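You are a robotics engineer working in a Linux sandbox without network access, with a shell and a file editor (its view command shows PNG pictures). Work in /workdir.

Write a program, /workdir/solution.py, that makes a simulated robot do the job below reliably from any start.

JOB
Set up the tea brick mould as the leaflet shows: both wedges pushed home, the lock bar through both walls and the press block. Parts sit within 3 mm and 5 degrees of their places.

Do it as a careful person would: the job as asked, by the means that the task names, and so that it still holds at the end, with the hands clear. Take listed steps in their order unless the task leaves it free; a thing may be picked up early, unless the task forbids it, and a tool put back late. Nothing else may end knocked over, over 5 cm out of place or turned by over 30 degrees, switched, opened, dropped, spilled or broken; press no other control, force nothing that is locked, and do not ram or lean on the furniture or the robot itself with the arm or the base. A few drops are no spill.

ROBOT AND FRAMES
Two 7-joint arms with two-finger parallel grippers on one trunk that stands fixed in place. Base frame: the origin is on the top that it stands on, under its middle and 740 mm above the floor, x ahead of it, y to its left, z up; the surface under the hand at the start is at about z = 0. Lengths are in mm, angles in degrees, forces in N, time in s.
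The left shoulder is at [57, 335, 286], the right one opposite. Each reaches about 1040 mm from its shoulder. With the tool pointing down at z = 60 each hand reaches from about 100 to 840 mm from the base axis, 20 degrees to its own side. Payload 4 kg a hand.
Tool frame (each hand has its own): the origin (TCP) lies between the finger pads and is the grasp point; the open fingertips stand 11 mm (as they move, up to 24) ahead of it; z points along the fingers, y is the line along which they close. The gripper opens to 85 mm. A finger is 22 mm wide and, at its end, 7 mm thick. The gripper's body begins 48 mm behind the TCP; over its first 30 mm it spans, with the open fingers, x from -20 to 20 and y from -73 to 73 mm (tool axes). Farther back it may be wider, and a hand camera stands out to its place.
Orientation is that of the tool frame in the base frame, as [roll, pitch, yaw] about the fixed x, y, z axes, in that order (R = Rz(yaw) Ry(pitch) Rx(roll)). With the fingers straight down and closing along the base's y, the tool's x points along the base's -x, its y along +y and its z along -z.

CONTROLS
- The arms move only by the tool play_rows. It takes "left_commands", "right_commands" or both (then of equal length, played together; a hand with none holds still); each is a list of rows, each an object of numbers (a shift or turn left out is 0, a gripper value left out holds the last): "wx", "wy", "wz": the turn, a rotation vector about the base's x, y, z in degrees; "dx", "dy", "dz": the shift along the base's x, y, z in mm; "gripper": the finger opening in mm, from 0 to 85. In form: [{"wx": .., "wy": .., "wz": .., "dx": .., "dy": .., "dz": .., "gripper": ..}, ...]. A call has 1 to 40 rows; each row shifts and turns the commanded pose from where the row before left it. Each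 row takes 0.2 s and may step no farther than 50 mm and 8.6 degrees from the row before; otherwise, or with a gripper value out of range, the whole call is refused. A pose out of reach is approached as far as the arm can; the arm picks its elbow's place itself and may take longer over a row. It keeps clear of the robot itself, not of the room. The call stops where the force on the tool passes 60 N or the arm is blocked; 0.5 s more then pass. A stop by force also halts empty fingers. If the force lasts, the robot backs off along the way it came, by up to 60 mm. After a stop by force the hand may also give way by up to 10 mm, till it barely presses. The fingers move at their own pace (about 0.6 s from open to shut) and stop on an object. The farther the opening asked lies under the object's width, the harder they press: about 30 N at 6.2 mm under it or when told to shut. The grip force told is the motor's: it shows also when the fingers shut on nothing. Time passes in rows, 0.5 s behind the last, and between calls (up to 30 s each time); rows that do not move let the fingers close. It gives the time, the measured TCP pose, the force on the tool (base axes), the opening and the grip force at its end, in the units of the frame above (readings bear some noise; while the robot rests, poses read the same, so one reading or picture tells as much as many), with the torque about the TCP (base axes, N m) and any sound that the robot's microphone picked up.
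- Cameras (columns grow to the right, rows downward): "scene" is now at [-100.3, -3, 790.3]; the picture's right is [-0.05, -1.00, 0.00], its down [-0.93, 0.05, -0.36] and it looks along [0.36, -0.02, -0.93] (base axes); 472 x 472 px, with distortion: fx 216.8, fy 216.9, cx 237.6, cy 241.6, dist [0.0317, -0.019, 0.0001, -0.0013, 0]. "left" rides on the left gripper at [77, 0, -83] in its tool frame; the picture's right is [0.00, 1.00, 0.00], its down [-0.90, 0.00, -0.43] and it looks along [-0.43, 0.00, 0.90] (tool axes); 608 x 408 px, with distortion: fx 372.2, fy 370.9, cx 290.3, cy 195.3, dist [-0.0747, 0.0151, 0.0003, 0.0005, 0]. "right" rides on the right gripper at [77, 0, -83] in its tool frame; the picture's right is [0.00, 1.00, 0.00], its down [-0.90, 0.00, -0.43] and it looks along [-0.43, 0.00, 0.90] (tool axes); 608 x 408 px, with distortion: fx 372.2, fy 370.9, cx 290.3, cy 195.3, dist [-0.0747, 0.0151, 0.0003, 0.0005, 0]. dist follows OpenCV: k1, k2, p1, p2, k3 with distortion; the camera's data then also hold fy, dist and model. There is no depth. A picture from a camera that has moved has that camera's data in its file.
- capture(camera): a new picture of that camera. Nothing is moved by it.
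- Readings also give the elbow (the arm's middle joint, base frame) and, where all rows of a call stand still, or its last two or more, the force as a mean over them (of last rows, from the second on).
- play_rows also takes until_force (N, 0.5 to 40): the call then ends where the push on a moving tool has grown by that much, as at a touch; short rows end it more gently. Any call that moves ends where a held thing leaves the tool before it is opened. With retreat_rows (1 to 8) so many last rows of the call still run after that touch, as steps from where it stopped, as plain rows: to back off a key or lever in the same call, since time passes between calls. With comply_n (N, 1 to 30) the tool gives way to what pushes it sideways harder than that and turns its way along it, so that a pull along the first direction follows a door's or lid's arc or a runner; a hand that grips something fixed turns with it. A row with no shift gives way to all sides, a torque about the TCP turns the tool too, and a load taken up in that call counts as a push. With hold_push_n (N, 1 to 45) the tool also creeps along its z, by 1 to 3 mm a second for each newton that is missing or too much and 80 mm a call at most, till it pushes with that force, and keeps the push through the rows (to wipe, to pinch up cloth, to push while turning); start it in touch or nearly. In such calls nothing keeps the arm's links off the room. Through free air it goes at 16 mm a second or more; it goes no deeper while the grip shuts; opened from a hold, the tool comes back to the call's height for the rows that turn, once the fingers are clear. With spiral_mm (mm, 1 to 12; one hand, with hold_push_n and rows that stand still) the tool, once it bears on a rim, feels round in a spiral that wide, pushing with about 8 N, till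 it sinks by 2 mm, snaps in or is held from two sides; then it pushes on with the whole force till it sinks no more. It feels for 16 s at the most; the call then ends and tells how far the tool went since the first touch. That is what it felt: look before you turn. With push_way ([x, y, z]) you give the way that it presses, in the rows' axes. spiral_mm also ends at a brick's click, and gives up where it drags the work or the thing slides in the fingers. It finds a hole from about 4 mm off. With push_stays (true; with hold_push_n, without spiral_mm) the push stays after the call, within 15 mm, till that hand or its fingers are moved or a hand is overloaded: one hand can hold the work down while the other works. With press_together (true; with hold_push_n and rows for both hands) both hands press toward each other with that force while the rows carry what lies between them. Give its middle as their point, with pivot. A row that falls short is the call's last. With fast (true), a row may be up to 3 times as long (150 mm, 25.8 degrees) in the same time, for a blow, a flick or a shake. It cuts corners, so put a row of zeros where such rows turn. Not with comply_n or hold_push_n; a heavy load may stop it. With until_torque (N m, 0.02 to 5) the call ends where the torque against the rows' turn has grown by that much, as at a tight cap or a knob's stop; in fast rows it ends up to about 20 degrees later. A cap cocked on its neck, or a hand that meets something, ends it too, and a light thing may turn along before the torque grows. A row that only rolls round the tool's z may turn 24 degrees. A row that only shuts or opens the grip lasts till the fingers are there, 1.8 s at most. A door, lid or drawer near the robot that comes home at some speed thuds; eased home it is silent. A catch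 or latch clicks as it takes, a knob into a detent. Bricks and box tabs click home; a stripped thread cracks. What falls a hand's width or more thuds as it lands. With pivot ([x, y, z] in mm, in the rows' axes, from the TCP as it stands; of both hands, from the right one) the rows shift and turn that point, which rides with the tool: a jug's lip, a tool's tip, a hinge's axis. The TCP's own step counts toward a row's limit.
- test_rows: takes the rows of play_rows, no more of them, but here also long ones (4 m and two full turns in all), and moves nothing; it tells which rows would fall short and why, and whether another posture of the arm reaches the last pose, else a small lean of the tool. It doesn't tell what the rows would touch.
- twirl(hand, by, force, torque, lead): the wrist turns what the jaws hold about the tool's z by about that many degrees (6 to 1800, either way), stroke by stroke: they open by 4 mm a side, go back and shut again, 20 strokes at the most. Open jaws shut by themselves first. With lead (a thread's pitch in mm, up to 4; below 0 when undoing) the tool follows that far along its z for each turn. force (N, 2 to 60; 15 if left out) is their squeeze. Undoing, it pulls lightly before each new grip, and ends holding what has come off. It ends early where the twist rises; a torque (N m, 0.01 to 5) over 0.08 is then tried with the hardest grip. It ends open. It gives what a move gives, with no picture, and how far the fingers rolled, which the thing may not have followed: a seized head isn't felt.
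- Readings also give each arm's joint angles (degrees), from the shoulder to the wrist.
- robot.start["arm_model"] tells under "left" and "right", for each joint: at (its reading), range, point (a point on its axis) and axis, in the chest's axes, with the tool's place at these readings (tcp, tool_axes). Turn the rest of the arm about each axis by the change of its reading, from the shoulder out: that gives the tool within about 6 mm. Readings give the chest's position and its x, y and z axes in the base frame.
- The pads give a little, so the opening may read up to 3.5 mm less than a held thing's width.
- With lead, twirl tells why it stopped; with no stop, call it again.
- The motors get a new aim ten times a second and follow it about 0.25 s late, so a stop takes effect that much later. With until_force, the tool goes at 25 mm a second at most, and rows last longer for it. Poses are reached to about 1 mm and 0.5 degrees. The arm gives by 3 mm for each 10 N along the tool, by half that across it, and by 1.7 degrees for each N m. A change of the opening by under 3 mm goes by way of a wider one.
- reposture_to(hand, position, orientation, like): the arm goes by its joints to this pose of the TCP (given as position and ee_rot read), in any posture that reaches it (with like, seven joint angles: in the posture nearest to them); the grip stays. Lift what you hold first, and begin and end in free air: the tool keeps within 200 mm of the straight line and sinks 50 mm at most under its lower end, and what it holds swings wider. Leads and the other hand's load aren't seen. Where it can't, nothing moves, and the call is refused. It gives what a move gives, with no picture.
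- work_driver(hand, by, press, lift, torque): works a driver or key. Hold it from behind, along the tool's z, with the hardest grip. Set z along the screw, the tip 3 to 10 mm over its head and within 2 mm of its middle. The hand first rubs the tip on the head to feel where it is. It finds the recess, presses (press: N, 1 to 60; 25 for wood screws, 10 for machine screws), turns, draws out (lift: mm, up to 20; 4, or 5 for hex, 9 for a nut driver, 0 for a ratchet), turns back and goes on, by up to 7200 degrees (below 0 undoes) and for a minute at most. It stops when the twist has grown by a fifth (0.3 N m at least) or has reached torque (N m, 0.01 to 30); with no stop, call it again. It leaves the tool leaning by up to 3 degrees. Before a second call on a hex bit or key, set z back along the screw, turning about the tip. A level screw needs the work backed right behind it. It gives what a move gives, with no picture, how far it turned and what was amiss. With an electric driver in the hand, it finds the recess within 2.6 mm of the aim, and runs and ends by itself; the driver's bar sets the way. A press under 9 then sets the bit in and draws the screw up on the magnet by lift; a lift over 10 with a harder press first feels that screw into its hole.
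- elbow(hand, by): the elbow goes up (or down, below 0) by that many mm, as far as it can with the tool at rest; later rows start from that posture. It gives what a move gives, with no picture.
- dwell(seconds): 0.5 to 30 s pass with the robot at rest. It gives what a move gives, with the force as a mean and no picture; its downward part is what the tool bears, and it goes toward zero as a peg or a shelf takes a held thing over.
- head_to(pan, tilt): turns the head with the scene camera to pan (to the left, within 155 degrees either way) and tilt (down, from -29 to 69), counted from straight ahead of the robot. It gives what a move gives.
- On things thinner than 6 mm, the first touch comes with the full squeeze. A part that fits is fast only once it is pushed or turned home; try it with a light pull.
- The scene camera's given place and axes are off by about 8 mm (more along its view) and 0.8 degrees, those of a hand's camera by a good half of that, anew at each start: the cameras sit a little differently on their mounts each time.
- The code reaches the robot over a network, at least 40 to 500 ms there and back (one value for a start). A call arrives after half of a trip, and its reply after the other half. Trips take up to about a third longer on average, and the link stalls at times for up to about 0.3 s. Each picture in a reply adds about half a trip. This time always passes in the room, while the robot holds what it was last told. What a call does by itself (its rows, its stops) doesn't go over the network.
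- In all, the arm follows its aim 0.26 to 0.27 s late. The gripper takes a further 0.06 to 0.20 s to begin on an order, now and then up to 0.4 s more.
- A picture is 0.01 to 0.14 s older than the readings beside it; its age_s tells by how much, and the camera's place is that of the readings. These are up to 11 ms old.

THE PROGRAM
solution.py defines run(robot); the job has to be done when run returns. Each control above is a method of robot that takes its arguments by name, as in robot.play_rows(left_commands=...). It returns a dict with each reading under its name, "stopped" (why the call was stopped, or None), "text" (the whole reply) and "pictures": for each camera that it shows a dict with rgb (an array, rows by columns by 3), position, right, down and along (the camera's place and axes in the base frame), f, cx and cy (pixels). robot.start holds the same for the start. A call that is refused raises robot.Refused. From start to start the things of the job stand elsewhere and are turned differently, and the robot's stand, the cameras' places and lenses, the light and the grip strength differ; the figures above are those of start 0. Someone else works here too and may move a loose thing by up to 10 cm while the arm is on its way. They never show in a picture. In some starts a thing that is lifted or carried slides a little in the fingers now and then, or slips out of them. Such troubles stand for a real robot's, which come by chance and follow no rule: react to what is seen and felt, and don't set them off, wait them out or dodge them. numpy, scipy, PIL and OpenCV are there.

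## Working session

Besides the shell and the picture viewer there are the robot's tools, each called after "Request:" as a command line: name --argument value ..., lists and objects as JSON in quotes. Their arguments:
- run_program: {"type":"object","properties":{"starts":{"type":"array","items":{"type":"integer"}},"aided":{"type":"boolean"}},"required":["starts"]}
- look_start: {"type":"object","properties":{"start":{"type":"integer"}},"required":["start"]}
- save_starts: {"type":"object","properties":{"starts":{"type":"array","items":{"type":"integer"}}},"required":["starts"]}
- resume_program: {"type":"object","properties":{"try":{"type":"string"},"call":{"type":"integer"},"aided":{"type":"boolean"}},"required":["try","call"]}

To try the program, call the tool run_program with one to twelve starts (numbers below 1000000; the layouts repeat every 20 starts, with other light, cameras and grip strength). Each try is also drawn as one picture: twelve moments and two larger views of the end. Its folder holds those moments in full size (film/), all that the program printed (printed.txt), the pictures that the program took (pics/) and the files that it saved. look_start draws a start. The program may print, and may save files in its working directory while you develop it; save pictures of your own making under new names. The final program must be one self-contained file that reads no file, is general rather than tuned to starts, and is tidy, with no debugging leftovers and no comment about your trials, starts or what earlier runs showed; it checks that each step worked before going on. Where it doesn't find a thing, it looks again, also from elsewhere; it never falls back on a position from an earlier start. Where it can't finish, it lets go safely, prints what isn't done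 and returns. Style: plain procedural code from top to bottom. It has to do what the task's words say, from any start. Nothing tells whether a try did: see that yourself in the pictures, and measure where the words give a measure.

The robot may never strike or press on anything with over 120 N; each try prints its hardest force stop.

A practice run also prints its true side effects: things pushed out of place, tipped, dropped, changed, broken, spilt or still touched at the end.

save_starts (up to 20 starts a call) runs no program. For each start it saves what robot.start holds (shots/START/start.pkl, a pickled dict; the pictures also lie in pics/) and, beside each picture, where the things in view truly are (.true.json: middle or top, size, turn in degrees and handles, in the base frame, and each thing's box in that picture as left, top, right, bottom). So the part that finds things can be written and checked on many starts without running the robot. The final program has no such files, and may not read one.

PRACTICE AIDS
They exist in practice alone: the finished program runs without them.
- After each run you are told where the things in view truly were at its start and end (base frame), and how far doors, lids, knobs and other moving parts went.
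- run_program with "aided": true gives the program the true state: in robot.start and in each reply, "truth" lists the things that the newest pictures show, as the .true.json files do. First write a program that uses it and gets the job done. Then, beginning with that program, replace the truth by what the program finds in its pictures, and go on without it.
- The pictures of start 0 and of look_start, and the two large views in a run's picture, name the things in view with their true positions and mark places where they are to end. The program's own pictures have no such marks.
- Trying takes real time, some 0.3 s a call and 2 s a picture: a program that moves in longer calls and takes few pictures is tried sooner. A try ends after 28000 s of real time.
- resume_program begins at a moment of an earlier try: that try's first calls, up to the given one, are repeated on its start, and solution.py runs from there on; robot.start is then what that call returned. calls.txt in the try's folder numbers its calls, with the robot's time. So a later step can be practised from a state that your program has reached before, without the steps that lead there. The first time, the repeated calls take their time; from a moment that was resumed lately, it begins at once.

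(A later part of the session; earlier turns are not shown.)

View /workdir/start0/pics/000_scene.png

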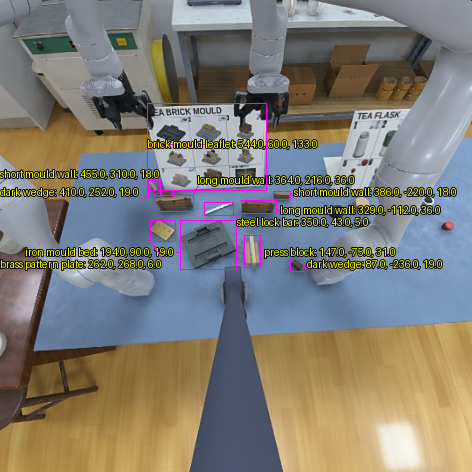

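Request:
run_program --starts '[1,4,5,6,7,8,9,10,11]' --aided true

```text
start 1: the program ran to its end; ended at 35 s after 13 calls; force stops 0; side effects: none; picture: runs/009_start1/film.png
truly, at the start (base frame, mm): iron mould bed middle [311.0, 29.0, 19.0], turned -93.0 degrees; brass pattern plate middle [136.0, 92.0, 6.0], turned -2.0 degrees; long mould wall middle [419.0, 245.0, 36.0], turned -91.0 degrees; short mould wall middle [178.0, 307.0, 18.0], turned 63.0 degrees; dark wedge middle [200.0, 209.0, 19.0], turned -137.0 degrees; long mould wall middle [358.0, -226.0, 36.0], turned -90.0 degrees; short mould wall middle [289.0, -139.0, 18.0], turned 110.0 degrees; dark wedge middle [196.0, -103.0, 19.0], turned -26.0 degrees; press block middle [138.0, -200.0, 31.0], turned 16.0 degrees; steel lock bar middle [429.0, 8.0, 5.0], turned 3.0 degrees; brick mould leaflet middle [555.0, -46.0, 133.0], turned -92.0 degrees
truly, at the end (base frame, mm): iron mould bed middle [311.0, 29.0, 19.0], turned -93.0 degrees; brass pattern plate middle [136.0, 92.0, 6.0], turned -2.0 degrees; long mould wall middle [419.0, 245.0, 36.0], turned -91.0 degrees; short mould wall middle [178.0, 307.0, 18.0], turned 63.0 degrees; dark wedge middle [200.0, 209.0, 19.0], turned -137.0 degrees; long mould wall middle [358.0, -226.0, 36.0], turned -90.0 degrees; short mould wall middle [289.0, -139.0, 18.0], turned 110.0 degrees; dark wedge middle [196.0, -103.0, 19.0], turned -26.0 degrees; press block middle [138.0, -200.0, 31.0], turned 16.0 degrees; steel lock bar middle [429.0, 8.0, 5.0], turned 3.0 degrees; brick mould leaflet middle [555.0, -46.0, 133.0], turned -92.0 degrees
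repost left [ 0.3 -0.5 -0.4] [-45. -20.   0. 105. -14.  80.  46.] [-47.7, -20.1, -1.4, 105.5, -15.0, 80.6, 47.0] 8.7 None
repost right [-0.5  0.1 -0.1] [-45. -20.   0. 105. -14.  80.  46.] [-46.6, -20.0, -0.7, 105.4, -14.6, 80.7, 46.6] 14.8 None
repost left [-0.  -0.2 -0.4] [ 56. -13.   0. 101.  17.  81. -57.] [56.2, -13.1, 0.2, 101.1, 16.7, 81.3, -56.9] 21.7 None
repost left [ 0.5 -0.6 -0.2] [-45. -20.   0. 105. -14.  80.  46.] [-46.9, -19.9, -1.0, 105.3, -14.7, 80.7, 46.3] 28.2 None
repost right [-0.   0.  -0.3] [ 56. -13.   0. 101.  17.  81. -57.] [56.0, -13.6, 0.1, 101.5, 16.6, 80.7, -56.8] 34.7 None

start 4: the program ran to its end; ended at 34 s after 13 calls; force stops 0; side effects: none; picture: runs/009_start4/film.png
truly, at the start (base frame, mm): iron mould bed middle [271.0, 20.0, 19.0], turned 179.0 degrees; brass pattern plate middle [101.0, 115.0, 6.0], turned -120.0 degrees; long mould wall middle [382.0, 209.0, 36.0], turned -97.0 degrees; short mould wall middle [315.0, 276.0, 18.0], turned -129.0 degrees; dark wedge middle [429.0, 38.0, 19.0], turned 99.0 degrees; long mould wall middle [371.0, -163.0, 36.0], turned -112.0 degrees; short mould wall middle [95.0, -19.0, 18.0], turned 161.0 degrees; dark wedge middle [285.0, -144.0, 19.0], turned 146.0 degrees; press block middle [194.0, -261.0, 31.0], turned -82.0 degrees; steel lock bar middle [475.0, -251.0, 5.0], turned 159.0 degrees; brick mould leaflet middle [580.0, 55.0, 133.0], turned -83.0 degrees; flask collar middle [350.0, -485.0, 15.0], turned -90.0 degrees
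truly, at the end (base frame, mm): iron mould bed middle [271.0, 20.0, 19.0], turned 179.0 degrees; brass pattern plate middle [101.0, 115.0, 6.0], turned -120.0 degrees; long mould wall middle [382.0, 209.0, 36.0], turned -97.0 degrees; short mould wall middle [315.0, 276.0, 18.0], turned -129.0 degrees; dark wedge middle [429.0, 38.0, 19.0], turned 99.0 degrees; long mould wall middle [371.0, -163.0, 36.0], turned -112.0 degrees; short mould wall middle [95.0, -19.0, 18.0], turned 161.0 degrees; dark wedge middle [285.0, -144.0, 19.0], turned 146.0 degrees; press block middle [194.0, -261.0, 31.0], turned -82.0 degrees; steel lock bar middle [475.0, -251.0, 5.0], turned 159.0 degrees
repost left [-0.1  0.3 -0.3] [-45. -20.   0. 105. -14.  80.  46.] [-46.4, -19.9, -0.7, 105.3, -14.4, 80.6, 46.3] 8.4 None
repost right [-0.3 -0.3 -0.6] [-45. -20.   0. 105. -14.  80.  46.] [-47.0, -19.8, -0.7, 105.3, -14.8, 80.9, 46.7] 14.5 None
repost left [ 0.4 -0.2 -0.1] [ 56. -13.   0. 101.  17.  81. -57.] [56.4, -13.4, 0.6, 101.2, 16.5, 81.0, -56.5] 21.1 None
repost left [-0.1 -0.3 -0.2] [-45. -20.   0. 105. -14.  80.  46.] [-46.9, -20.0, -0.9, 105.4, -14.7, 80.7, 46.7] 27.6 None
repost right [ 0.5 -0.2  0. ] [ 56. -13.   0. 101.  17.  81. -57.] [56.8, -13.4, 0.8, 101.3, 16.8, 81.1, -57.1] 34.0 None

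start 5: the program ran to its end; ended at 36 s after 13 calls; force stops 0; side effects: none; picture: runs/009_start5/film.png
truly, at the start (base frame, mm): iron mould bed middle [314.0, -122.0, 19.0], turned -89.0 degrees; brass pattern plate middle [278.0, 145.0, 6.0], turned -149.0 degrees; long mould wall middle [453.0, 68.0, 36.0], turned -95.0 degrees; short mould wall middle [330.0, 42.0, 18.0], turned -55.0 degrees; dark wedge middle [125.0, -12.0, 19.0], turned 66.0 degrees; long mould wall middle [432.0, -323.0, 36.0], turned -66.0 degrees; short mould wall middle [179.0, -210.0, 18.0], turned -47.0 degrees; dark wedge middle [217.0, -6.0, 19.0], turned -161.0 degrees; press block middle [297.0, -370.0, 31.0], turned -152.0 degrees; steel lock bar middle [431.0, -106.0, 5.0], turned -15.0 degrees; brick mould leaflet middle [598.0, -107.0, 133.0], turned -90.0 degrees; flask collar middle [350.0, -585.0, 15.0], turned -90.0 degrees; bamboo flask cap middle [375.0, -685.0, 17.0], turned -90.0 degrees; grip sleeve middle [255.0, -665.0, 28.0], turned -90.0 degrees
truly, at the end (base frame, mm): iron mould bed middle [314.0, -122.0, 19.0], turned -89.0 degrees; brass pattern plate middle [278.0, 145.0, 6.0], turned -149.0 degrees; long mould wall middle [453.0, 68.0, 36.0], turned -95.0 degrees; short mould wall middle [330.0, 42.0, 18.0], turned -55.0 degrees; dark wedge middle [125.0, -12.0, 19.0], turned 66.0 degrees; long mould wall middle [432.0, -323.0, 36.0], turned -66.0 degrees; short mould wall middle [179.0, -210.0, 18.0], turned -47.0 degrees; dark wedge middle [217.0, -6.0, 19.0], turned -161.0 degrees; press block middle [297.0, -370.0, 31.0], turned -152.0 degrees; steel lock bar middle [431.0, -106.0, 5.0], turned -15.0 degrees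; tea tin lid middle [290.0, 690.0, 81.0], turned 90.0 degrees
repost left [-0.   0.3  0.1] [-45. -20.   0. 105. -14.  80.  46.] [-45.8, -20.0, -0.3, 105.3, -14.3, 80.6, 46.1] 8.4 None
repost right [ 0.5 -0.1 -0.6] [-45. -20.   0. 105. -14.  80.  46.] [-47.0, -20.0, -1.1, 105.5, -14.6, 80.5, 46.6] 16.5 None
repost left [0.1 0.  0. ] [ 56. -13.   0. 101.  17.  81. -57.] [56.5, -13.5, 0.6, 101.3, 16.6, 81.0, -56.8] 23.0 None
repost left [-0.3  0.2 -0.6] [-45. -20.   0. 105. -14.  80.  46.] [-46.7, -19.8, -0.7, 105.3, -14.6, 80.8, 46.8] 29.3 None
repost right [-0.1  0.  -0.2] [ 56. -13.   0. 101.  17.  81. -57.] [56.8, -13.5, 0.7, 101.4, 16.8, 80.9, -57.2] 35.6 None

start 6: the program ran to its end; ended at 35 s after 13 calls; force stops 0; side effects: none; picture: runs/009_start6/film.png
truly, at the start (base frame, mm): iron mould bed middle [253.0, -97.0, 19.0], turned 9.0 degrees; brass pattern plate middle [228.0, 81.0, 6.0], turned 166.0 degrees; long mould wall middle [408.0, 163.0, 36.0], turned -64.0 degrees; short mould wall middle [212.0, 240.0, 18.0], turned 97.0 degrees; dark wedge middle [325.0, 229.0, 19.0], turned -89.0 degrees; long mould wall middle [415.0, -238.0, 36.0], turned -121.0 degrees; short mould wall middle [324.0, -359.0, 18.0], turned 91.0 degrees; dark wedge middle [96.0, -236.0, 19.0], turned -172.0 degrees; press block middle [290.0, -289.0, 31.0], turned 7.0 degrees; steel lock bar middle [416.0, -82.0, 5.0], turned 166.0 degrees; brick mould leaflet middle [595.0, 45.0, 133.0], turned -91.0 degrees; flask collar middle [350.0, -535.0, 15.0], turned -90.0 degrees
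truly, at the end (base frame, mm): iron mould bed middle [253.0, -97.0, 19.0], turned 9.0 degrees; brass pattern plate middle [228.0, 81.0, 6.0], turned 166.0 degrees; long mould wall middle [408.0, 163.0, 36.0], turned -64.0 degrees; short mould wall middle [212.0, 240.0, 18.0], turned 97.0 degrees; dark wedge middle [325.0, 229.0, 19.0], turned -89.0 degrees; long mould wall middle [415.0, -238.0, 36.0], turned -121.0 degrees; short mould wall middle [324.0, -359.0, 18.0], turned 91.0 degrees; dark wedge middle [96.0, -236.0, 19.0], turned -172.0 degrees; press block middle [290.0, -289.0, 31.0], turned 7.0 degrees; steel lock bar middle [416.0, -82.0, 5.0], turned 166.0 degrees; tea tin lid middle [290.0, 740.0, 81.0], turned 90.0 degrees
repost left [-0.3 -0.2 -0.4] [-45. -20.   0. 105. -14.  80.  46.] [-46.5, -20.0, -0.7, 105.5, -14.6, 80.6, 46.3] 7.7 None
repost right [ 0.1 -0.1 -0.1] [-45. -20.   0. 105. -14.  80.  46.] [-46.2, -19.8, -0.4, 105.3, -14.5, 80.7, 46.6] 15.7 None
repost left [-0.1  0.1 -0.1] [ 56. -13.   0. 101.  17.  81. -57.] [56.3, -13.4, 0.4, 101.3, 16.6, 81.0, -57.1] 22.1 None
repost left [-0.1  0.   0.1] [-45. -20.   0. 105. -14.  80.  46.] [-46.4, -20.0, -0.8, 105.3, -14.4, 80.7, 46.3] 28.3 None
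repost right [ 0.3  0.  -0.5] [ 56. -13.   0. 101.  17.  81. -57.] [56.9, -13.3, 0.5, 101.4, 17.2, 81.2, -57.6] 34.5 None

start 7: the program ran to its end; ended at 32 s after 13 calls; force stops 0; side effects: none; picture: runs/009_start7/film.png
truly, at the start (base frame, mm): iron mould bed middle [266.0, 76.0, 19.0], turned -94.0 degrees; brass pattern plate middle [15.0, 127.0, 6.0], turned 134.0 degrees; long mould wall middle [284.0, 272.0, 36.0], turned -65.0 degrees; short mould wall middle [346.0, 215.0, 18.0], turned 3.0 degrees; dark wedge middle [142.0, 32.0, 19.0], turned -32.0 degrees; long mould wall middle [275.0, -126.0, 36.0], turned -84.0 degrees; short mould wall middle [382.0, -78.0, 18.0], turned 171.0 degrees; dark wedge middle [188.0, -159.0, 19.0], turned -156.0 degrees; press block middle [84.0, -211.0, 31.0], turned -98.0 degrees; steel lock bar middle [377.0, 66.0, 5.0], turned -175.0 degrees; brick mould leaflet middle [544.0, 60.0, 133.0], turned -90.0 degrees
truly, at the end (base frame, mm): iron mould bed middle [266.0, 76.0, 19.0], turned -94.0 degrees; brass pattern plate middle [15.0, 127.0, 6.0], turned 134.0 degrees; long mould wall middle [284.0, 272.0, 36.0], turned -65.0 degrees; short mould wall middle [346.0, 215.0, 18.0], turned 3.0 degrees; dark wedge middle [142.0, 32.0, 19.0], turned -32.0 degrees; long mould wall middle [275.0, -126.0, 36.0], turned -84.0 degrees; short mould wall middle [382.0, -78.0, 18.0], turned 171.0 degrees; dark wedge middle [188.0, -159.0, 19.0], turned -156.0 degrees; press block middle [84.0, -211.0, 31.0], turned -98.0 degrees; steel lock bar middle [377.0, 66.0, 5.0], turned -175.0 degrees
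repost left [-0.4 -0.3  0. ] [-45. -20.   0. 105. -14.  80.  46.] [-47.5, -20.1, -1.1, 105.5, -15.0, 80.6, 47.1] 7.3 None
repost right [0.2 0.  0.2] [-45. -20.   0. 105. -14.  80.  46.] [-46.1, -19.7, -0.3, 105.2, -14.6, 80.8, 46.6] 12.9 None
repost left [-0.  -0.3 -0.4] [ 56. -13.   0. 101.  17.  81. -57.] [56.7, -13.4, 0.7, 101.3, 16.6, 81.0, -57.0] 19.3 None
repost left [-0.5 -0.4 -0.1] [-45. -20.   0. 105. -14.  80.  46.] [-47.0, -20.2, -0.9, 105.5, -14.7, 80.6, 46.6] 25.5 None
repost right [-0.  -0.5 -0.2] [ 56. -13.   0. 101.  17.  81. -57.] [57.1, -13.7, 0.9, 101.6, 16.9, 80.8, -57.1] 31.7 None

start 8: the program ran to its end; ended at 36 s after 13 calls; force stops 0; side effects: none; picture: runs/009_start8/film.png
truly, at the start (base frame, mm): iron mould bed middle [199.0, -42.0, 19.0], turned -20.0 degrees; brass pattern plate middle [197.0, 184.0, 6.0], turned -138.0 degrees; long mould wall middle [362.0, 132.0, 36.0], turned -61.0 degrees; short mould wall middle [289.0, 262.0, 18.0], turned 106.0 degrees; dark wedge middle [385.0, -37.0, 19.0], turned -7.0 degrees; long mould wall middle [366.0, -154.0, 36.0], turned -103.0 degrees; short mould wall middle [396.0, -260.0, 18.0], turned 82.0 degrees; dark wedge middle [171.0, -316.0, 19.0], turned 38.0 degrees; press block middle [256.0, -229.0, 31.0], turned -78.0 degrees; steel lock bar middle [519.0, 172.0, 5.0], turned -164.0 degrees; brick mould leaflet middle [568.0, -145.0, 133.0], turned -97.0 degrees; flask collar middle [350.0, -535.0, 15.0], turned -90.0 degrees
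truly, at the end (base frame, mm): iron mould bed middle [199.0, -42.0, 19.0], turned -20.0 degrees; brass pattern plate middle [197.0, 184.0, 6.0], turned -138.0 degrees; long mould wall middle [362.0, 132.0, 36.0], turned -61.0 degrees; short mould wall middle [289.0, 262.0, 18.0], turned 106.0 degrees; dark wedge middle [385.0, -37.0, 19.0], turned -7.0 degrees; long mould wall middle [366.0, -154.0, 36.0], turned -103.0 degrees; short mould wall middle [396.0, -260.0, 18.0], turned 82.0 degrees; dark wedge middle [171.0, -316.0, 19.0], turned 38.0 degrees; press block middle [256.0, -229.0, 31.0], turned -78.0 degrees; steel lock bar middle [519.0, 172.0, 5.0], turned -164.0 degrees; brick mould leaflet middle [568.0, -145.0, 133.0], turned -97.0 degrees; tea tin lid middle [290.0, 740.0, 81.0], turned 90.0 degrees
repost left [-0.3  0.1  0. ] [-45. -20.   0. 105. -14.  80.  46.] [-46.2, -20.0, -0.3, 105.4, -14.6, 80.6, 46.8] 8.1 None
repost right [ 0.4  0.2 -0.2] [-45. -20.   0. 105. -14.  80.  46.] [-46.7, -19.9, -1.0, 105.3, -14.5, 80.6, 46.1] 16.3 None
repost left [-0.  -0.1 -0.1] [ 56. -13.   0. 101.  17.  81. -57.] [56.7, -13.4, 0.6, 101.3, 16.7, 81.1, -57.2] 23.1 None
repost left [0.3 0.2 0. ] [-45. -20.   0. 105. -14.  80.  46.] [-46.8, -19.8, -0.9, 105.2, -14.6, 80.8, 46.6] 29.5 None
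repost right [-0.1  0.2  0.3] [ 56. -13.   0. 101.  17.  81. -57.] [56.5, -13.3, 0.4, 101.2, 16.7, 81.2, -57.1] 36.0 None

start 9: the program ran to its end; ended at 34 s after 13 calls; force stops 0; side effects: none; picture: runs/009_start9/film.png
truly, at the start (base frame, mm): iron mould bed middle [330.0, 9.0, 19.0], turned -174.0 degrees; brass pattern plate middle [295.0, 237.0, 6.0], turned 56.0 degrees; long mould wall middle [412.0, 198.0, 36.0], turned -80.0 degrees; short mould wall middle [187.0, 159.0, 18.0], turned -155.0 degrees; dark wedge middle [356.0, 333.0, 19.0], turned 62.0 degrees; long mould wall middle [394.0, -160.0, 36.0], turned -76.0 degrees; short mould wall middle [414.0, -295.0, 18.0], turned 119.0 degrees; dark wedge middle [233.0, -260.0, 19.0], turned 19.0 degrees; press block middle [153.0, 30.0, 31.0], turned 56.0 degrees; steel lock bar middle [293.0, -162.0, 5.0], turned -71.0 degrees; brick mould leaflet middle [575.0, 37.0, 133.0], turned -85.0 degrees
truly, at the end (base frame, mm): iron mould bed middle [330.0, 9.0, 19.0], turned -174.0 degrees; brass pattern plate middle [295.0, 237.0, 6.0], turned 56.0 degrees; long mould wall middle [412.0, 198.0, 36.0], turned -80.0 degrees; short mould wall middle [187.0, 159.0, 18.0], turned -155.0 degrees; dark wedge middle [356.0, 333.0, 19.0], turned 62.0 degrees; long mould wall middle [394.0, -160.0, 36.0], turned -76.0 degrees; short mould wall middle [414.0, -295.0, 18.0], turned 119.0 degrees; dark wedge middle [233.0, -260.0, 19.0], turned 19.0 degrees; press block middle [153.0, 30.0, 31.0], turned 56.0 degrees; steel lock bar middle [293.0, -162.0, 5.0], turned -71.0 degrees
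repost left [-0.5 -0.2  0. ] [-45. -20.   0. 105. -14.  80.  46.] [-47.5, -20.1, -1.0, 105.5, -15.0, 80.6, 47.2] 8.0 None
repost right [0.1 0.4 0. ] [-45. -20.   0. 105. -14.  80.  46.] [-46.5, -19.9, -0.7, 105.3, -14.6, 80.8, 46.3] 14.0 None
repost left [-0.2  0.3 -0.5] [ 56. -13.   0. 101.  17.  81. -57.] [56.8, -13.2, 0.7, 101.2, 16.8, 81.3, -57.1] 20.8 None
repost left [-0.1  0.1 -0.2] [-45. -20.   0. 105. -14.  80.  46.] [-46.9, -19.8, -1.0, 105.2, -14.5, 80.8, 46.5] 27.3 None
repost right [-0.2  0.  -0.3] [ 56. -13.   0. 101.  17.  81. -57.] [56.6, -13.6, 0.2, 101.6, 17.0, 80.8, -57.3] 33.8 None

start 10: the program ran to its end; ended at 32 s after 13 calls; force stops 0; side effects: none; picture: runs/009_start10/film.png
truly, at the start (base frame, mm): iron mould bed middle [219.0, 123.0, 19.0], turned 85.0 degrees; brass pattern plate middle [50.0, 192.0, 6.0], turned 46.0 degrees; long mould wall middle [350.0, 334.0, 36.0], turned -87.0 degrees; short mould wall middle [304.0, 309.0, 18.0], turned 15.0 degrees; dark wedge middle [440.0, 100.0, 19.0], turned -137.0 degrees; long mould wall middle [337.0, -149.0, 36.0], turned -93.0 degrees; short mould wall middle [173.0, -225.0, 18.0], turned 90.0 degrees; dark wedge middle [85.0, 61.0, 19.0], turned -16.0 degrees; press block middle [116.0, -124.0, 31.0], turned -98.0 degrees; steel lock bar middle [276.0, -44.0, 5.0], turned 92.0 degrees; brick mould leaflet middle [592.0, 165.0, 133.0], turned -89.0 degrees; flask collar middle [350.0, -385.0, 15.0], turned -90.0 degrees
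truly, at the end (base frame, mm): iron mould bed middle [219.0, 123.0, 19.0], turned 85.0 degrees; brass pattern plate middle [50.0, 192.0, 6.0], turned 46.0 degrees; long mould wall middle [350.0, 334.0, 36.0], turned -87.0 degrees; short mould wall middle [304.0, 309.0, 18.0], turned 15.0 degrees; dark wedge middle [440.0, 100.0, 19.0], turned -137.0 degrees; long mould wall middle [337.0, -149.0, 36.0], turned -93.0 degrees; short mould wall middle [173.0, -225.0, 18.0], turned 90.0 degrees; dark wedge middle [85.0, 61.0, 19.0], turned -16.0 degrees; press block middle [116.0, -124.0, 31.0], turned -98.0 degrees; steel lock bar middle [276.0, -44.0, 5.0], turned 92.0 degrees
repost left [ 0.3 -0.1 -0.2] [-45. -20.   0. 105. -14.  80.  46.] [-47.7, -20.0, -1.2, 105.4, -15.2, 80.7, 47.2] 7.9 None
repost right [-0.   0.1 -0.1] [-45. -20.   0. 105. -14.  80.  46.] [-46.6, -20.0, -0.6, 105.5, -14.8, 80.6, 46.6] 13.2 None
repost left [ 0.1  0.1 -0.4] [ 56. -13.   0. 101.  17.  81. -57.] [56.7, -13.5, 0.4, 101.5, 17.0, 80.9, -57.5] 19.4 None
repost left [ 0.1 -0.2 -0.1] [-45. -20.   0. 105. -14.  80.  46.] [-47.0, -19.9, -0.8, 105.4, -14.9, 80.7, 46.7] 25.5 None
repost right [0.4 0.2 0.1] [ 56. -13.   0. 101.  17.  81. -57.] [56.5, -13.3, 0.4, 101.2, 16.9, 81.2, -57.1] 31.6 None

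start 11: the program ran to its end; ended at 34 s after 13 calls; force stops 0; side effects: none; picture: runs/009_start11/film.png
truly, at the start (base frame, mm): iron mould bed middle [299.0, -30.0, 19.0], turned -10.0 degrees; brass pattern plate middle [135.0, 48.0, 6.0], turned -23.0 degrees; long mould wall middle [419.0, 183.0, 36.0], turned -67.0 degrees; short mould wall middle [324.0, 109.0, 18.0], turned 162.0 degrees; dark wedge middle [313.0, 351.0, 19.0], turned -32.0 degrees; long mould wall middle [322.0, -215.0, 36.0], turned -91.0 degrees; short mould wall middle [450.0, -294.0, 18.0], turned 76.0 degrees; dark wedge middle [396.0, -166.0, 19.0], turned 57.0 degrees; press block middle [237.0, -201.0, 31.0], turned 104.0 degrees; steel lock bar middle [448.0, -102.0, 5.0], turned -170.0 degrees; brick mould leaflet middle [581.0, -6.0, 133.0], turned -91.0 degrees; flask collar middle [350.0, -485.0, 15.0], turned -90.0 degrees
truly, at the end (base frame, mm): iron mould bed middle [299.0, -30.0, 19.0], turned -10.0 degrees; brass pattern plate middle [135.0, 48.0, 6.0], turned -23.0 degrees; long mould wall middle [419.0, 183.0, 36.0], turned -67.0 degrees; short mould wall middle [324.0, 109.0, 18.0], turned 162.0 degrees; dark wedge middle [313.0, 351.0, 19.0], turned -32.0 degrees; long mould wall middle [322.0, -215.0, 36.0], turned -91.0 degrees; short mould wall middle [450.0, -294.0, 18.0], turned 76.0 degrees; dark wedge middle [396.0, -166.0, 19.0], turned 57.0 degrees; press block middle [237.0, -201.0, 31.0], turned 104.0 degrees; steel lock bar middle [448.0, -102.0, 5.0], turned -170.0 degrees
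repost left [-0.4  0.2  0.2] [-45. -20.   0. 105. -14.  80.  46.] [-45.7, -19.9, -0.1, 105.3, -14.4, 80.7, 46.2] 8.0 None
repost right [-0.4  0.2 -0.2] [-45. -20.   0. 105. -14.  80.  46.] [-47.5, -19.9, -1.4, 105.3, -14.7, 80.8, 46.7] 14.3 None
repost left [-0.3  0.1  0.1] [ 56. -13.   0. 101.  17.  81. -57.] [56.3, -13.5, 0.2, 101.3, 16.7, 81.0, -57.0] 21.1 None
repost left [ 0.2 -0.1 -0.4] [-45. -20.   0. 105. -14.  80.  46.] [-46.6, -19.9, -0.5, 105.4, -14.8, 80.7, 46.7] 27.5 None
repost right [-0.1  0.   0.2] [ 56. -13.   0. 101.  17.  81. -57.] [56.4, -13.3, 0.3, 101.2, 16.8, 81.2, -56.9] 33.9 None
```

```bash
cd /workdir && cat dev/measure.py; python - <<'E'
import pickle
O,c,D=pickle.load(open('dev/m2.pkl','rb'))
for n in D: print(n,{k:round(float(v),2) for k,v in D[n][1].items()})
print(c)
E
ls runs/009_start1; cat runs/009_start1/calls.txt | head -5; grep -l "side" -r runs/*/*.txt | head
```

```text
import sys; sys.path.insert(0,'dev')
from geo import *
import pickle
from scipy.optimize import least_squares
np.set_printoptions(precision=2,suppress=True,linewidth=160)
DIM=dict(
 bed=(bed,dict(L=85,W=70,H=18,sd=6,pd=3,px=36,py=21,s0=26,s1=42.5,sl=66,c0=21,c1=27,cy=44,T=38,bt=57,bb=55,co=68)),
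 long=(longwall,dict(L=65,T=7.5,H=72,hw=6,h0=50,h1=62,g0=41.5,g1=54.5,gd=5,gz=6)),
 short=(short,dict(T=6,L=31.5,H=36)), wedge=(wedge,dict(L=20,T=8,B=4,H=38)),
 block=(block,dict(fx=41.5,fy=26.5,fz=12,hw=6,h0=18,h1=30,T=7,L=54,H=62)),
 plate=(plate,dict(L=41.5,W=26.5,H=10,Z=3)), bar=(bar,dict(T=5,t=2.5,M=59,L=65)))
S=pickle.load(open('runs/005_start1/shots.pkl','rb'))
OBJ=[('bed',[311,29,-93],range(0,8)),('wedge',[196,-103,-26],range(8,13)),('block',[138,-200,16],[13,14,15,16,11,19]),('short',[289,-139,110],[17,18,19,20,6]),
 ('long',[419,245,-91],range(21,27)),('plate',[168,26,-3],range(27,31)),('bar',[429,8,3],[31,32,6,7])]
def fingermask(uv):
    u,v=uv.T
    return (v>255)&((u<165)|(u>400))
for s in S: s['im']=cv2.GaussianBlur(s['pic']['rgb'].astype(np.float32),(0,0),.7)
def cam(s,c):
    R,t=camRT(s['pic'])
    return R@Rot.from_rotvec(c[3:6],degrees=True).as_matrix(), t+R@c[:3]
def K(s,c):
    k=list(intr(s['pic'])); k[0]*=1+c[7]/100; k[1]*=1+c[7]/100; k[2]+=c[8];k[3]+=c[9]; return k
def uvs(s,c,pose,P):
    R,t=cam(s,c)
    return project(K(s,c),(P@Rz(pose[2]).T+[pose[0],pose[1],c[6]]-t)@R)
def match(objs,c,W,draw=None):
    out=[]
    for oi,(name,pose,views) in enumerate(objs):
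        sol=DIM[name][0](DIM[name][1]); ids,o,PL=creases(sol); P,D=points(sol,ids)
        for v in views:
            s=S[v];R,t=cam(s,c); C=Rz(pose[2]).T@(t-[pose[0],pose[1],c[6]])
            vis=~blocked(PL,C,P+.1*o)
            uv=uvs(s,c,pose,P); tg=uvs(s,c,pose,P+D)-uv; tg/=np.linalg.norm(tg,axis=1)[:,None]; n=tg[:,::-1]*[1,-1]
            vis&=(uv>5).all(1)&(uv<[603,403]).all(1)&~fingermask(uv)
            if not vis.any(): continue
            off,g=search(s['im'],uv[vis],n[vis],W)
            ok=g>4
            out.append((oi,v,ids[vis][ok],n[vis][ok],(uv[vis]+off[:,None]*n[vis])[ok],np.minimum(g[ok]/15,1)))
            if draw is not None:
                im=draw.setdefault(v,cv2.resize(s['pic']['rgb'][:,:,::-1],None,fx=3,fy=3,interpolation=cv2.INTER_CUBIC))
                for q in uv[vis]: cv2.circle(im,tuple(np.round((q*3+1)*16).astype(int)),20,(0,0,255),-1,cv2.LINE_AA,4)
    return out
def solve(objs,c,W,freedims,cfree,fixed=()):
    M=match(objs,c,W)
    names=sorted({o[0] for o in objs}) if freedims else []
    keys=[(n,k) for n in names for k in DIM[n][1] if (n,k) not in fixed]
    x0=np.r_[c[cfree],np.ravel([o[1] for o in objs]),[DIM[n][1][k] for n,k in keys]].astype(float)
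    def unpack(x):
        c[cfree]=x[:len(cfree)]; j=len(cfree)
        for o in objs: o[1][:]=x[j:j+3]; j+=3
        for (n,k),v in zip(keys,x[j:]): DIM[n][1][k]=v
    def res(x):
        unpack(x); sol={o[0]:DIM[o[0]][0](DIM[o[0]][1]) for o in objs}; r=[]
        for oi,v,ids,n,q,w in M:
            P,_=points(sol[objs[oi][0]],ids)
            r.append(w*((uvs(S[v],c,objs[oi][1],P)-q)*n).sum(1))
        return np.concatenate(r+[.05*(x-x0)])
    f=least_squares(res,x0,loss='cauchy',f_scale=max(.4,W/4),max_nfev=12); unpack(f.x)
    print('W',W,'med',np.median(abs(f.fun)).round(3),'cam',c,flush=True)
def drawall(objs,c):
    d={}; match(objs,c,2,d)
    for v,im in d.items(): cv2.imwrite(f'pics/fit{v}.png',im[::-1,::-1])
if __name__=='__main__':
    c=np.zeros(10)
    for W in(12,8,5): solve(OBJ[1:],c,W,False,[0,1,2,3,4,5])
    for W in(4,3): solve(OBJ,c,W,False,[0,1,2,3,4,5])
    for W in(4,3,2,2,1.5): solve(OBJ,c,W,True,[0,1,2,3,4,5,6])
    for n in DIM: print(n,{k:round(float(v),2) for k,v in DIM[n][1].items()})
    drawall(OBJ,c)
    print([(o[0],np.round(o[1],2)) for o in OBJ])
    pickle.dump((OBJ,c,DIM),open('dev/m1.pkl','wb'))
calls.txt
film
film.png
pics
printed.txt
shots.pkl
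solution.py
1 1.1 s play_rows
2 2.2 s play_rows
3 8.7 s reposture_to
4 8.9 s capture
5 14.8 s reposture_toTraceback (most recent call last):
  File "<stdin>", line 2, in <module>
ModuleNotFoundError: No module named 'geo'
```

```bash
cd /workdir && sed -i 's/^    print(.repost.*$/    pass/' solution.py && grep -n "print" solution.py
```

```text
45:    if say: print('go', hand, np.round(p,1), 'err', np.round(p1-p,2), np.round(Rot.from_matrix(R1@R.T).as_rotvec(degrees=True),2), r['stopped'], r[hand+'_joint angles'], r['time'])
61:        print('skip', tag); return False
67:        print('refused', e); return False
```

Request:
run_program --starts '[12,13,14,15,16,17,18,19]' --aided true

```text
start 12: the program ran to its end; ended at 33 s after 13 calls; force stops 0; side effects: none; picture: runs/010_start12/film.png
truly, at the start (base frame, mm): iron mould bed middle [273.0, 11.0, 19.0], turned -89.0 degrees; brass pattern plate middle [238.0, 197.0, 6.0], turned -107.0 degrees; long mould wall middle [391.0, 218.0, 36.0], turned -118.0 degrees; short mould wall middle [231.0, 360.0, 18.0], turned 62.0 degrees; dark wedge middle [432.0, -2.0, 19.0], turned 38.0 degrees; long mould wall middle [427.0, -237.0, 36.0], turned -113.0 degrees; short mould wall middle [119.0, 50.0, 18.0], turned -68.0 degrees; dark wedge middle [109.0, -199.0, 19.0], turned 155.0 degrees; press block middle [113.0, -78.0, 31.0], turned 30.0 degrees; steel lock bar middle [315.0, -168.0, 5.0], turned -7.0 degrees; brick mould leaflet middle [594.0, 10.0, 133.0], turned -90.0 degrees
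truly, at the end (base frame, mm): iron mould bed middle [273.0, 11.0, 19.0], turned -89.0 degrees; brass pattern plate middle [238.0, 197.0, 6.0], turned -107.0 degrees; long mould wall middle [391.0, 218.0, 36.0], turned -118.0 degrees; short mould wall middle [231.0, 360.0, 18.0], turned 62.0 degrees; dark wedge middle [432.0, -2.0, 19.0], turned 38.0 degrees; long mould wall middle [427.0, -237.0, 36.0], turned -113.0 degrees; short mould wall middle [119.0, 50.0, 18.0], turned -68.0 degrees; dark wedge middle [109.0, -199.0, 19.0], turned 155.0 degrees; press block middle [113.0, -78.0, 31.0], turned 30.0 degrees; steel lock bar middle [315.0, -168.0, 5.0], turned -7.0 degrees

start 13: the program ran to its end; ended at 33 s after 13 calls; force stops 0; side effects: none; picture: runs/010_start13/film.png
truly, at the start (base frame, mm): iron mould bed middle [316.0, -16.0, 19.0], turned -94.0 degrees; brass pattern plate middle [161.0, 42.0, 6.0], turned -102.0 degrees; long mould wall middle [371.0, 259.0, 36.0], turned -90.0 degrees; short mould wall middle [435.0, 145.0, 18.0], turned 126.0 degrees; dark wedge middle [314.0, 222.0, 19.0], turned -176.0 degrees; long mould wall middle [389.0, -192.0, 36.0], turned -83.0 degrees; short mould wall middle [153.0, -103.0, 18.0], turned -73.0 degrees; dark wedge middle [336.0, -196.0, 19.0], turned -26.0 degrees; press block middle [244.0, -296.0, 31.0], turned -93.0 degrees; steel lock bar middle [436.0, 11.0, 5.0], turned -8.0 degrees; brick mould leaflet middle [565.0, -113.0, 133.0], turned -89.0 degrees; flask collar middle [350.0, -485.0, 15.0], turned -90.0 degrees
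truly, at the end (base frame, mm): iron mould bed middle [316.0, -16.0, 19.0], turned -94.0 degrees; brass pattern plate middle [161.0, 42.0, 6.0], turned -102.0 degrees; long mould wall middle [371.0, 259.0, 36.0], turned -90.0 degrees; short mould wall middle [435.0, 145.0, 18.0], turned 126.0 degrees; dark wedge middle [314.0, 222.0, 19.0], turned -176.0 degrees; long mould wall middle [389.0, -192.0, 36.0], turned -83.0 degrees; short mould wall middle [153.0, -103.0, 18.0], turned -73.0 degrees; dark wedge middle [336.0, -196.0, 19.0], turned -26.0 degrees; press block middle [244.0, -296.0, 31.0], turned -93.0 degrees; steel lock bar middle [436.0, 11.0, 5.0], turned -8.0 degrees; brick mould leaflet middle [565.0, -113.0, 133.0], turned -89.0 degrees

start 14: the program ran to its end; ended at 33 s after 13 calls; force stops 0; side effects: none; picture: runs/010_start14/film.png
truly, at the start (base frame, mm): iron mould bed middle [298.0, -104.0, 19.0], turned -82.0 degrees; brass pattern plate middle [318.0, 53.0, 6.0], turned -12.0 degrees; long mould wall middle [415.0, 92.0, 36.0], turned -77.0 degrees; short mould wall middle [463.0, -20.0, 18.0], turned -154.0 degrees; dark wedge middle [326.0, 235.0, 19.0], turned 83.0 degrees; long mould wall middle [455.0, -295.0, 36.0], turned -75.0 degrees; short mould wall middle [223.0, -267.0, 18.0], turned 42.0 degrees; dark wedge middle [366.0, -308.0, 19.0], turned -87.0 degrees; press block middle [110.0, -185.0, 31.0], turned -60.0 degrees; steel lock bar middle [204.0, 199.0, 5.0], turned 137.0 degrees; brick mould leaflet middle [600.0, -119.0, 133.0], turned -90.0 degrees; flask collar middle [350.0, -585.0, 15.0], turned -90.0 degrees; bamboo flask cap middle [375.0, -685.0, 17.0], turned -90.0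 degrees; grip sleeve middle [255.0, -665.0, 28.0], turned -90.0 degrees
truly, at the end (base frame, mm): iron mould bed middle [298.0, -104.0, 19.0], turned -82.0 degrees; brass pattern plate middle [318.0, 53.0, 6.0], turned -12.0 degrees; long mould wall middle [415.0, 92.0, 36.0], turned -77.0 degrees; short mould wall middle [463.0, -20.0, 18.0], turned -154.0 degrees; dark wedge middle [326.0, 235.0, 19.0], turned 83.0 degrees; long mould wall middle [455.0, -295.0, 36.0], turned -75.0 degrees; short mould wall middle [223.0, -267.0, 18.0], turned 42.0 degrees; dark wedge middle [366.0, -308.0, 19.0], turned -87.0 degrees; press block middle [110.0, -185.0, 31.0], turned -60.0 degrees; steel lock bar middle [204.0, 199.0, 5.0], turned 137.0 degrees; tea tin lid middle [290.0, 690.0, 81.0], turned 90.0 degrees

start 15: the program ran to its end; ended at 33 s after 13 calls; force stops 0; side effects: none; picture: runs/010_start15/film.png
truly, at the start (base frame, mm): iron mould bed middle [278.0, -22.0, 19.0], turned -96.0 degrees; brass pattern plate middle [166.0, 233.0, 6.0], turned 122.0 degrees; long mould wall middle [342.0, 152.0, 36.0], turned -99.0 degrees; short mould wall middle [265.0, 214.0, 18.0], turned 143.0 degrees; dark wedge middle [322.0, 256.0, 19.0], turned -104.0 degrees; long mould wall middle [347.0, -278.0, 36.0], turned -93.0 degrees; short mould wall middle [399.0, -336.0, 18.0], turned 136.0 degrees; dark wedge middle [290.0, -345.0, 19.0], turned -146.0 degrees; press block middle [273.0, -218.0, 31.0], turned -67.0 degrees; steel lock bar middle [117.0, -46.0, 5.0], turned 176.0 degrees; brick mould leaflet middle [538.0, -47.0, 133.0], turned -92.0 degrees; flask collar middle [300.0, -535.0, 15.0], turned -90.0 degrees
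truly, at the end (base frame, mm): iron mould bed middle [278.0, -22.0, 19.0], turned -96.0 degrees; brass pattern plate middle [166.0, 233.0, 6.0], turned 122.0 degrees; long mould wall middle [342.0, 152.0, 36.0], turned -99.0 degrees; short mould wall middle [265.0, 214.0, 18.0], turned 143.0 degrees; dark wedge middle [322.0, 256.0, 19.0], turned -104.0 degrees; long mould wall middle [347.0, -278.0, 36.0], turned -93.0 degrees; short mould wall middle [399.0, -336.0, 18.0], turned 136.0 degrees; dark wedge middle [290.0, -345.0, 19.0], turned -146.0 degrees; press block middle [273.0, -218.0, 31.0], turned -67.0 degrees; steel lock bar middle [117.0, -46.0, 5.0], turned 176.0 degrees; brick mould leaflet middle [538.0, -47.0, 133.0], turned -92.0 degrees; tea tin lid middle [240.0, 740.0, 81.0], turned 90.0 degrees

start 16: the program ran to its end; ended at 40 s after 13 calls; force stops 0; side effects: none; picture: runs/010_start16/film.png
truly, at the start (base frame, mm): iron mould bed middle [301.0, -14.0, 19.0], turned -92.0 degrees; brass pattern plate middle [250.0, 133.0, 6.0], turned -18.0 degrees; long mould wall middle [455.0, 157.0, 36.0], turned -87.0 degrees; short mould wall middle [112.0, -44.0, 18.0], turned 78.0 degrees; dark wedge middle [159.0, 250.0, 19.0], turned -73.0 degrees; long mould wall middle [399.0, -285.0, 36.0], turned -87.0 degrees; short mould wall middle [434.0, -65.0, 18.0], turned 70.0 degrees; dark wedge middle [151.0, -172.0, 19.0], turned -147.0 degrees; press block middle [201.0, -324.0, 31.0], turned 15.0 degrees; steel lock bar middle [268.0, -232.0, 5.0], turned 81.0 degrees; brick mould leaflet middle [600.0, -53.0, 133.0], turned -92.0 degrees
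truly, at the end (base frame, mm): iron mould bed middle [301.0, -14.0, 19.0], turned -92.0 degrees; brass pattern plate middle [250.0, 133.0, 6.0], turned -18.0 degrees; long mould wall middle [455.0, 157.0, 36.0], turned -87.0 degrees; short mould wall middle [112.0, -44.0, 18.0], turned 78.0 degrees; dark wedge middle [159.0, 250.0, 19.0], turned -73.0 degrees; long mould wall middle [399.0, -285.0, 36.0], turned -87.0 degrees; short mould wall middle [434.0, -65.0, 18.0], turned 70.0 degrees; dark wedge middle [151.0, -172.0, 19.0], turned -147.0 degrees; press block middle [201.0, -324.0, 31.0], turned 15.0 degrees; steel lock bar middle [268.0, -232.0, 5.0], turned 81.0 degrees; tea tin lid middle [290.0, 740.0, 81.0], turned 90.0 degrees

start 17: the program ran to its end; ended at 35 s after 13 calls; force stops 0; side effects: none; picture: runs/010_start17/film.png
truly, at the start (base frame, mm): iron mould bed middle [184.0, 8.0, 19.0], turned -168.0 degrees; brass pattern plate middle [310.0, 160.0, 6.0], turned 78.0 degrees; long mould wall middle [422.0, 224.0, 36.0], turned -90.0 degrees; short mould wall middle [442.0, 334.0, 18.0], turned 113.0 degrees; dark wedge middle [182.0, 197.0, 19.0], turned -54.0 degrees; long mould wall middle [384.0, -180.0, 36.0], turned -84.0 degrees; short mould wall middle [111.0, -209.0, 18.0], turned -162.0 degrees; dark wedge middle [156.0, -315.0, 19.0], turned 106.0 degrees; press block middle [248.0, -182.0, 31.0], turned 9.0 degrees; steel lock bar middle [374.0, -55.0, 5.0], turned 113.0 degrees; brick mould leaflet middle [561.0, -72.0, 133.0], turned -87.0 degrees; flask collar middle [350.0, -485.0, 15.0], turned -90.0 degrees; bamboo flask cap middle [375.0, -585.0, 17.0], turned -90.0 degrees
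truly, at the end (base frame, mm): iron mould bed middle [184.0, 8.0, 19.0], turned -168.0 degrees; brass pattern plate middle [310.0, 160.0, 6.0], turned 78.0 degrees; long mould wall middle [422.0, 224.0, 36.0], turned -90.0 degrees; short mould wall middle [442.0, 334.0, 18.0], turned 113.0 degrees; dark wedge middle [182.0, 197.0, 19.0], turned -54.0 degrees; long mould wall middle [384.0, -180.0, 36.0], turned -84.0 degrees; short mould wall middle [111.0, -209.0, 18.0], turned -162.0 degrees; dark wedge middle [156.0, -315.0, 19.0], turned 106.0 degrees; press block middle [248.0, -182.0, 31.0], turned 9.0 degrees; steel lock bar middle [374.0, -55.0, 5.0], turned 113.0 degrees; brick mould leaflet middle [561.0, -72.0, 133.0], turned -87.0 degrees

start 18: the program ran to its end; ended at 33 s after 13 calls; force stops 0; side effects: none; picture: runs/010_start18/film.png
truly, at the start (base frame, mm): iron mould bed middle [273.0, 47.0, 19.0], turned -173.0 degrees; brass pattern plate middle [250.0, 261.0, 6.0], turned -175.0 degrees; long mould wall middle [392.0, 206.0, 36.0], turned -93.0 degrees; short mould wall middle [76.0, 107.0, 18.0], turned -145.0 degrees; dark wedge middle [327.0, 330.0, 19.0], turned -26.0 degrees; long mould wall middle [273.0, -126.0, 36.0], turned -66.0 degrees; short mould wall middle [167.0, -180.0, 18.0], turned -179.0 degrees; dark wedge middle [370.0, -102.0, 19.0], turned 108.0 degrees; press block middle [81.0, -241.0, 31.0], turned -178.0 degrees; steel lock bar middle [243.0, 190.0, 5.0], turned -95.0 degrees; brick mould leaflet middle [544.0, 65.0, 133.0], turned -88.0 degrees
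truly, at the end (base frame, mm): iron mould bed middle [273.0, 47.0, 19.0], turned -173.0 degrees; brass pattern plate middle [250.0, 261.0, 6.0], turned -175.0 degrees; long mould wall middle [392.0, 206.0, 36.0], turned -93.0 degrees; short mould wall middle [76.0, 107.0, 18.0], turned -145.0 degrees; dark wedge middle [327.0, 330.0, 19.0], turned -26.0 degrees; long mould wall middle [273.0, -126.0, 36.0], turned -66.0 degrees; short mould wall middle [167.0, -180.0, 18.0], turned -179.0 degrees; dark wedge middle [370.0, -102.0, 19.0], turned 108.0 degrees; press block middle [81.0, -241.0, 31.0], turned -178.0 degrees; steel lock bar middle [243.0, 190.0, 5.0], turned -95.0 degrees

start 19: the program ran to its end; ended at 32 s after 13 calls; force stops 0; side effects: none; picture: runs/010_start19/film.png
truly, at the start (base frame, mm): iron mould bed middle [202.0, -32.0, 19.0], turned 151.0 degrees; brass pattern plate middle [137.0, 239.0, 6.0], turned 165.0 degrees; long mould wall middle [344.0, 143.0, 36.0], turned -87.0 degrees; short mould wall middle [334.0, 348.0, 18.0], turned 135.0 degrees; dark wedge middle [139.0, 147.0, 19.0], turned -37.0 degrees; long mould wall middle [385.0, -159.0, 36.0], turned -95.0 degrees; short mould wall middle [270.0, -337.0, 18.0], turned -147.0 degrees; dark wedge middle [554.0, -162.0, 19.0], turned -174.0 degrees; press block middle [196.0, -223.0, 31.0], turned 101.0 degrees; steel lock bar middle [298.0, 153.0, 5.0], turned -2.0 degrees; brick mould leaflet middle [487.0, 142.0, 133.0], turned -89.0 degrees; flask collar middle [300.0, -485.0, 15.0], turned -90.0 degrees; bamboo flask cap middle [325.0, -585.0, 17.0], turned -90.0 degrees
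truly, at the end (base frame, mm): iron mould bed middle [202.0, -32.0, 19.0], turned 151.0 degrees; brass pattern plate middle [137.0, 239.0, 6.0], turned 165.0 degrees; long mould wall middle [344.0, 143.0, 36.0], turned -87.0 degrees; short mould wall middle [334.0, 348.0, 18.0], turned 135.0 degrees; dark wedge middle [139.0, 147.0, 19.0], turned -37.0 degrees; long mould wall middle [385.0, -159.0, 36.0], turned -95.0 degrees; short mould wall middle [270.0, -337.0, 18.0], turned -147.0 degrees; dark wedge middle [554.0, -162.0, 19.0], turned -174.0 degrees; press block middle [196.0, -223.0, 31.0], turned 101.0 degrees; steel lock bar middle [298.0, 153.0, 5.0], turned -2.0 degrees
```

```bash
cd /workdir && python - <<'E'
import pickle,sys
sys.path.insert(0,'dev')
O,c,D=pickle.load(open('dev/m2.pkl','rb'))
for n in D: print(n,{k:round(float(v),2) for k,v in D[n][1].items()})
print(c)
E
```

```text
bed {'L': 85.12, 'W': 70.09, 'H': 17.5, 'sd': 8.1, 'pd': 3.0, 'px': 36.07, 'py': 20.94, 's0': 26.39, 's1': 42.63, 'sl': 65.84, 'c0': 20.89, 'c1': 27.33, 'cy': 43.17, 'T': 37.8, 'bt': 56.99, 'bb': 54.7, 'co': 67.99}
long {'L': 64.87, 'T': 7.37, 'H': 71.8, 'hw': 6.02, 'h0': 51.4, 'h1': 62.86, 'g0': 41.55, 'g1': 54.84, 'gd': 4.89, 'gz': 8.62}
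short {'T': 5.95, 'L': 31.26, 'H': 35.8}
wedge {'L': 19.88, 'T': 8.07, 'B': 3.05, 'H': 37.8}
block {'fx': 41.1, 'fy': 26.16, 'fz': 13.52, 'hw': 5.94, 'h0': 21.02, 'h1': 33.17, 'T': 6.83, 'L': 53.85, 'H': 61.8}
plate {'L': 41.29, 'W': 26.23, 'H': 10.65, 'Z': 2.54}
bar {'T': 4.91, 't': 2.85, 'M': 59.17, 'L': 64.98}
[ 2.063785    1.68434177  2.30865206  0.12626953  0.29165801 -0.52221665
 -0.16188214  0.31036112 -0.66787732  0.46324115]
```

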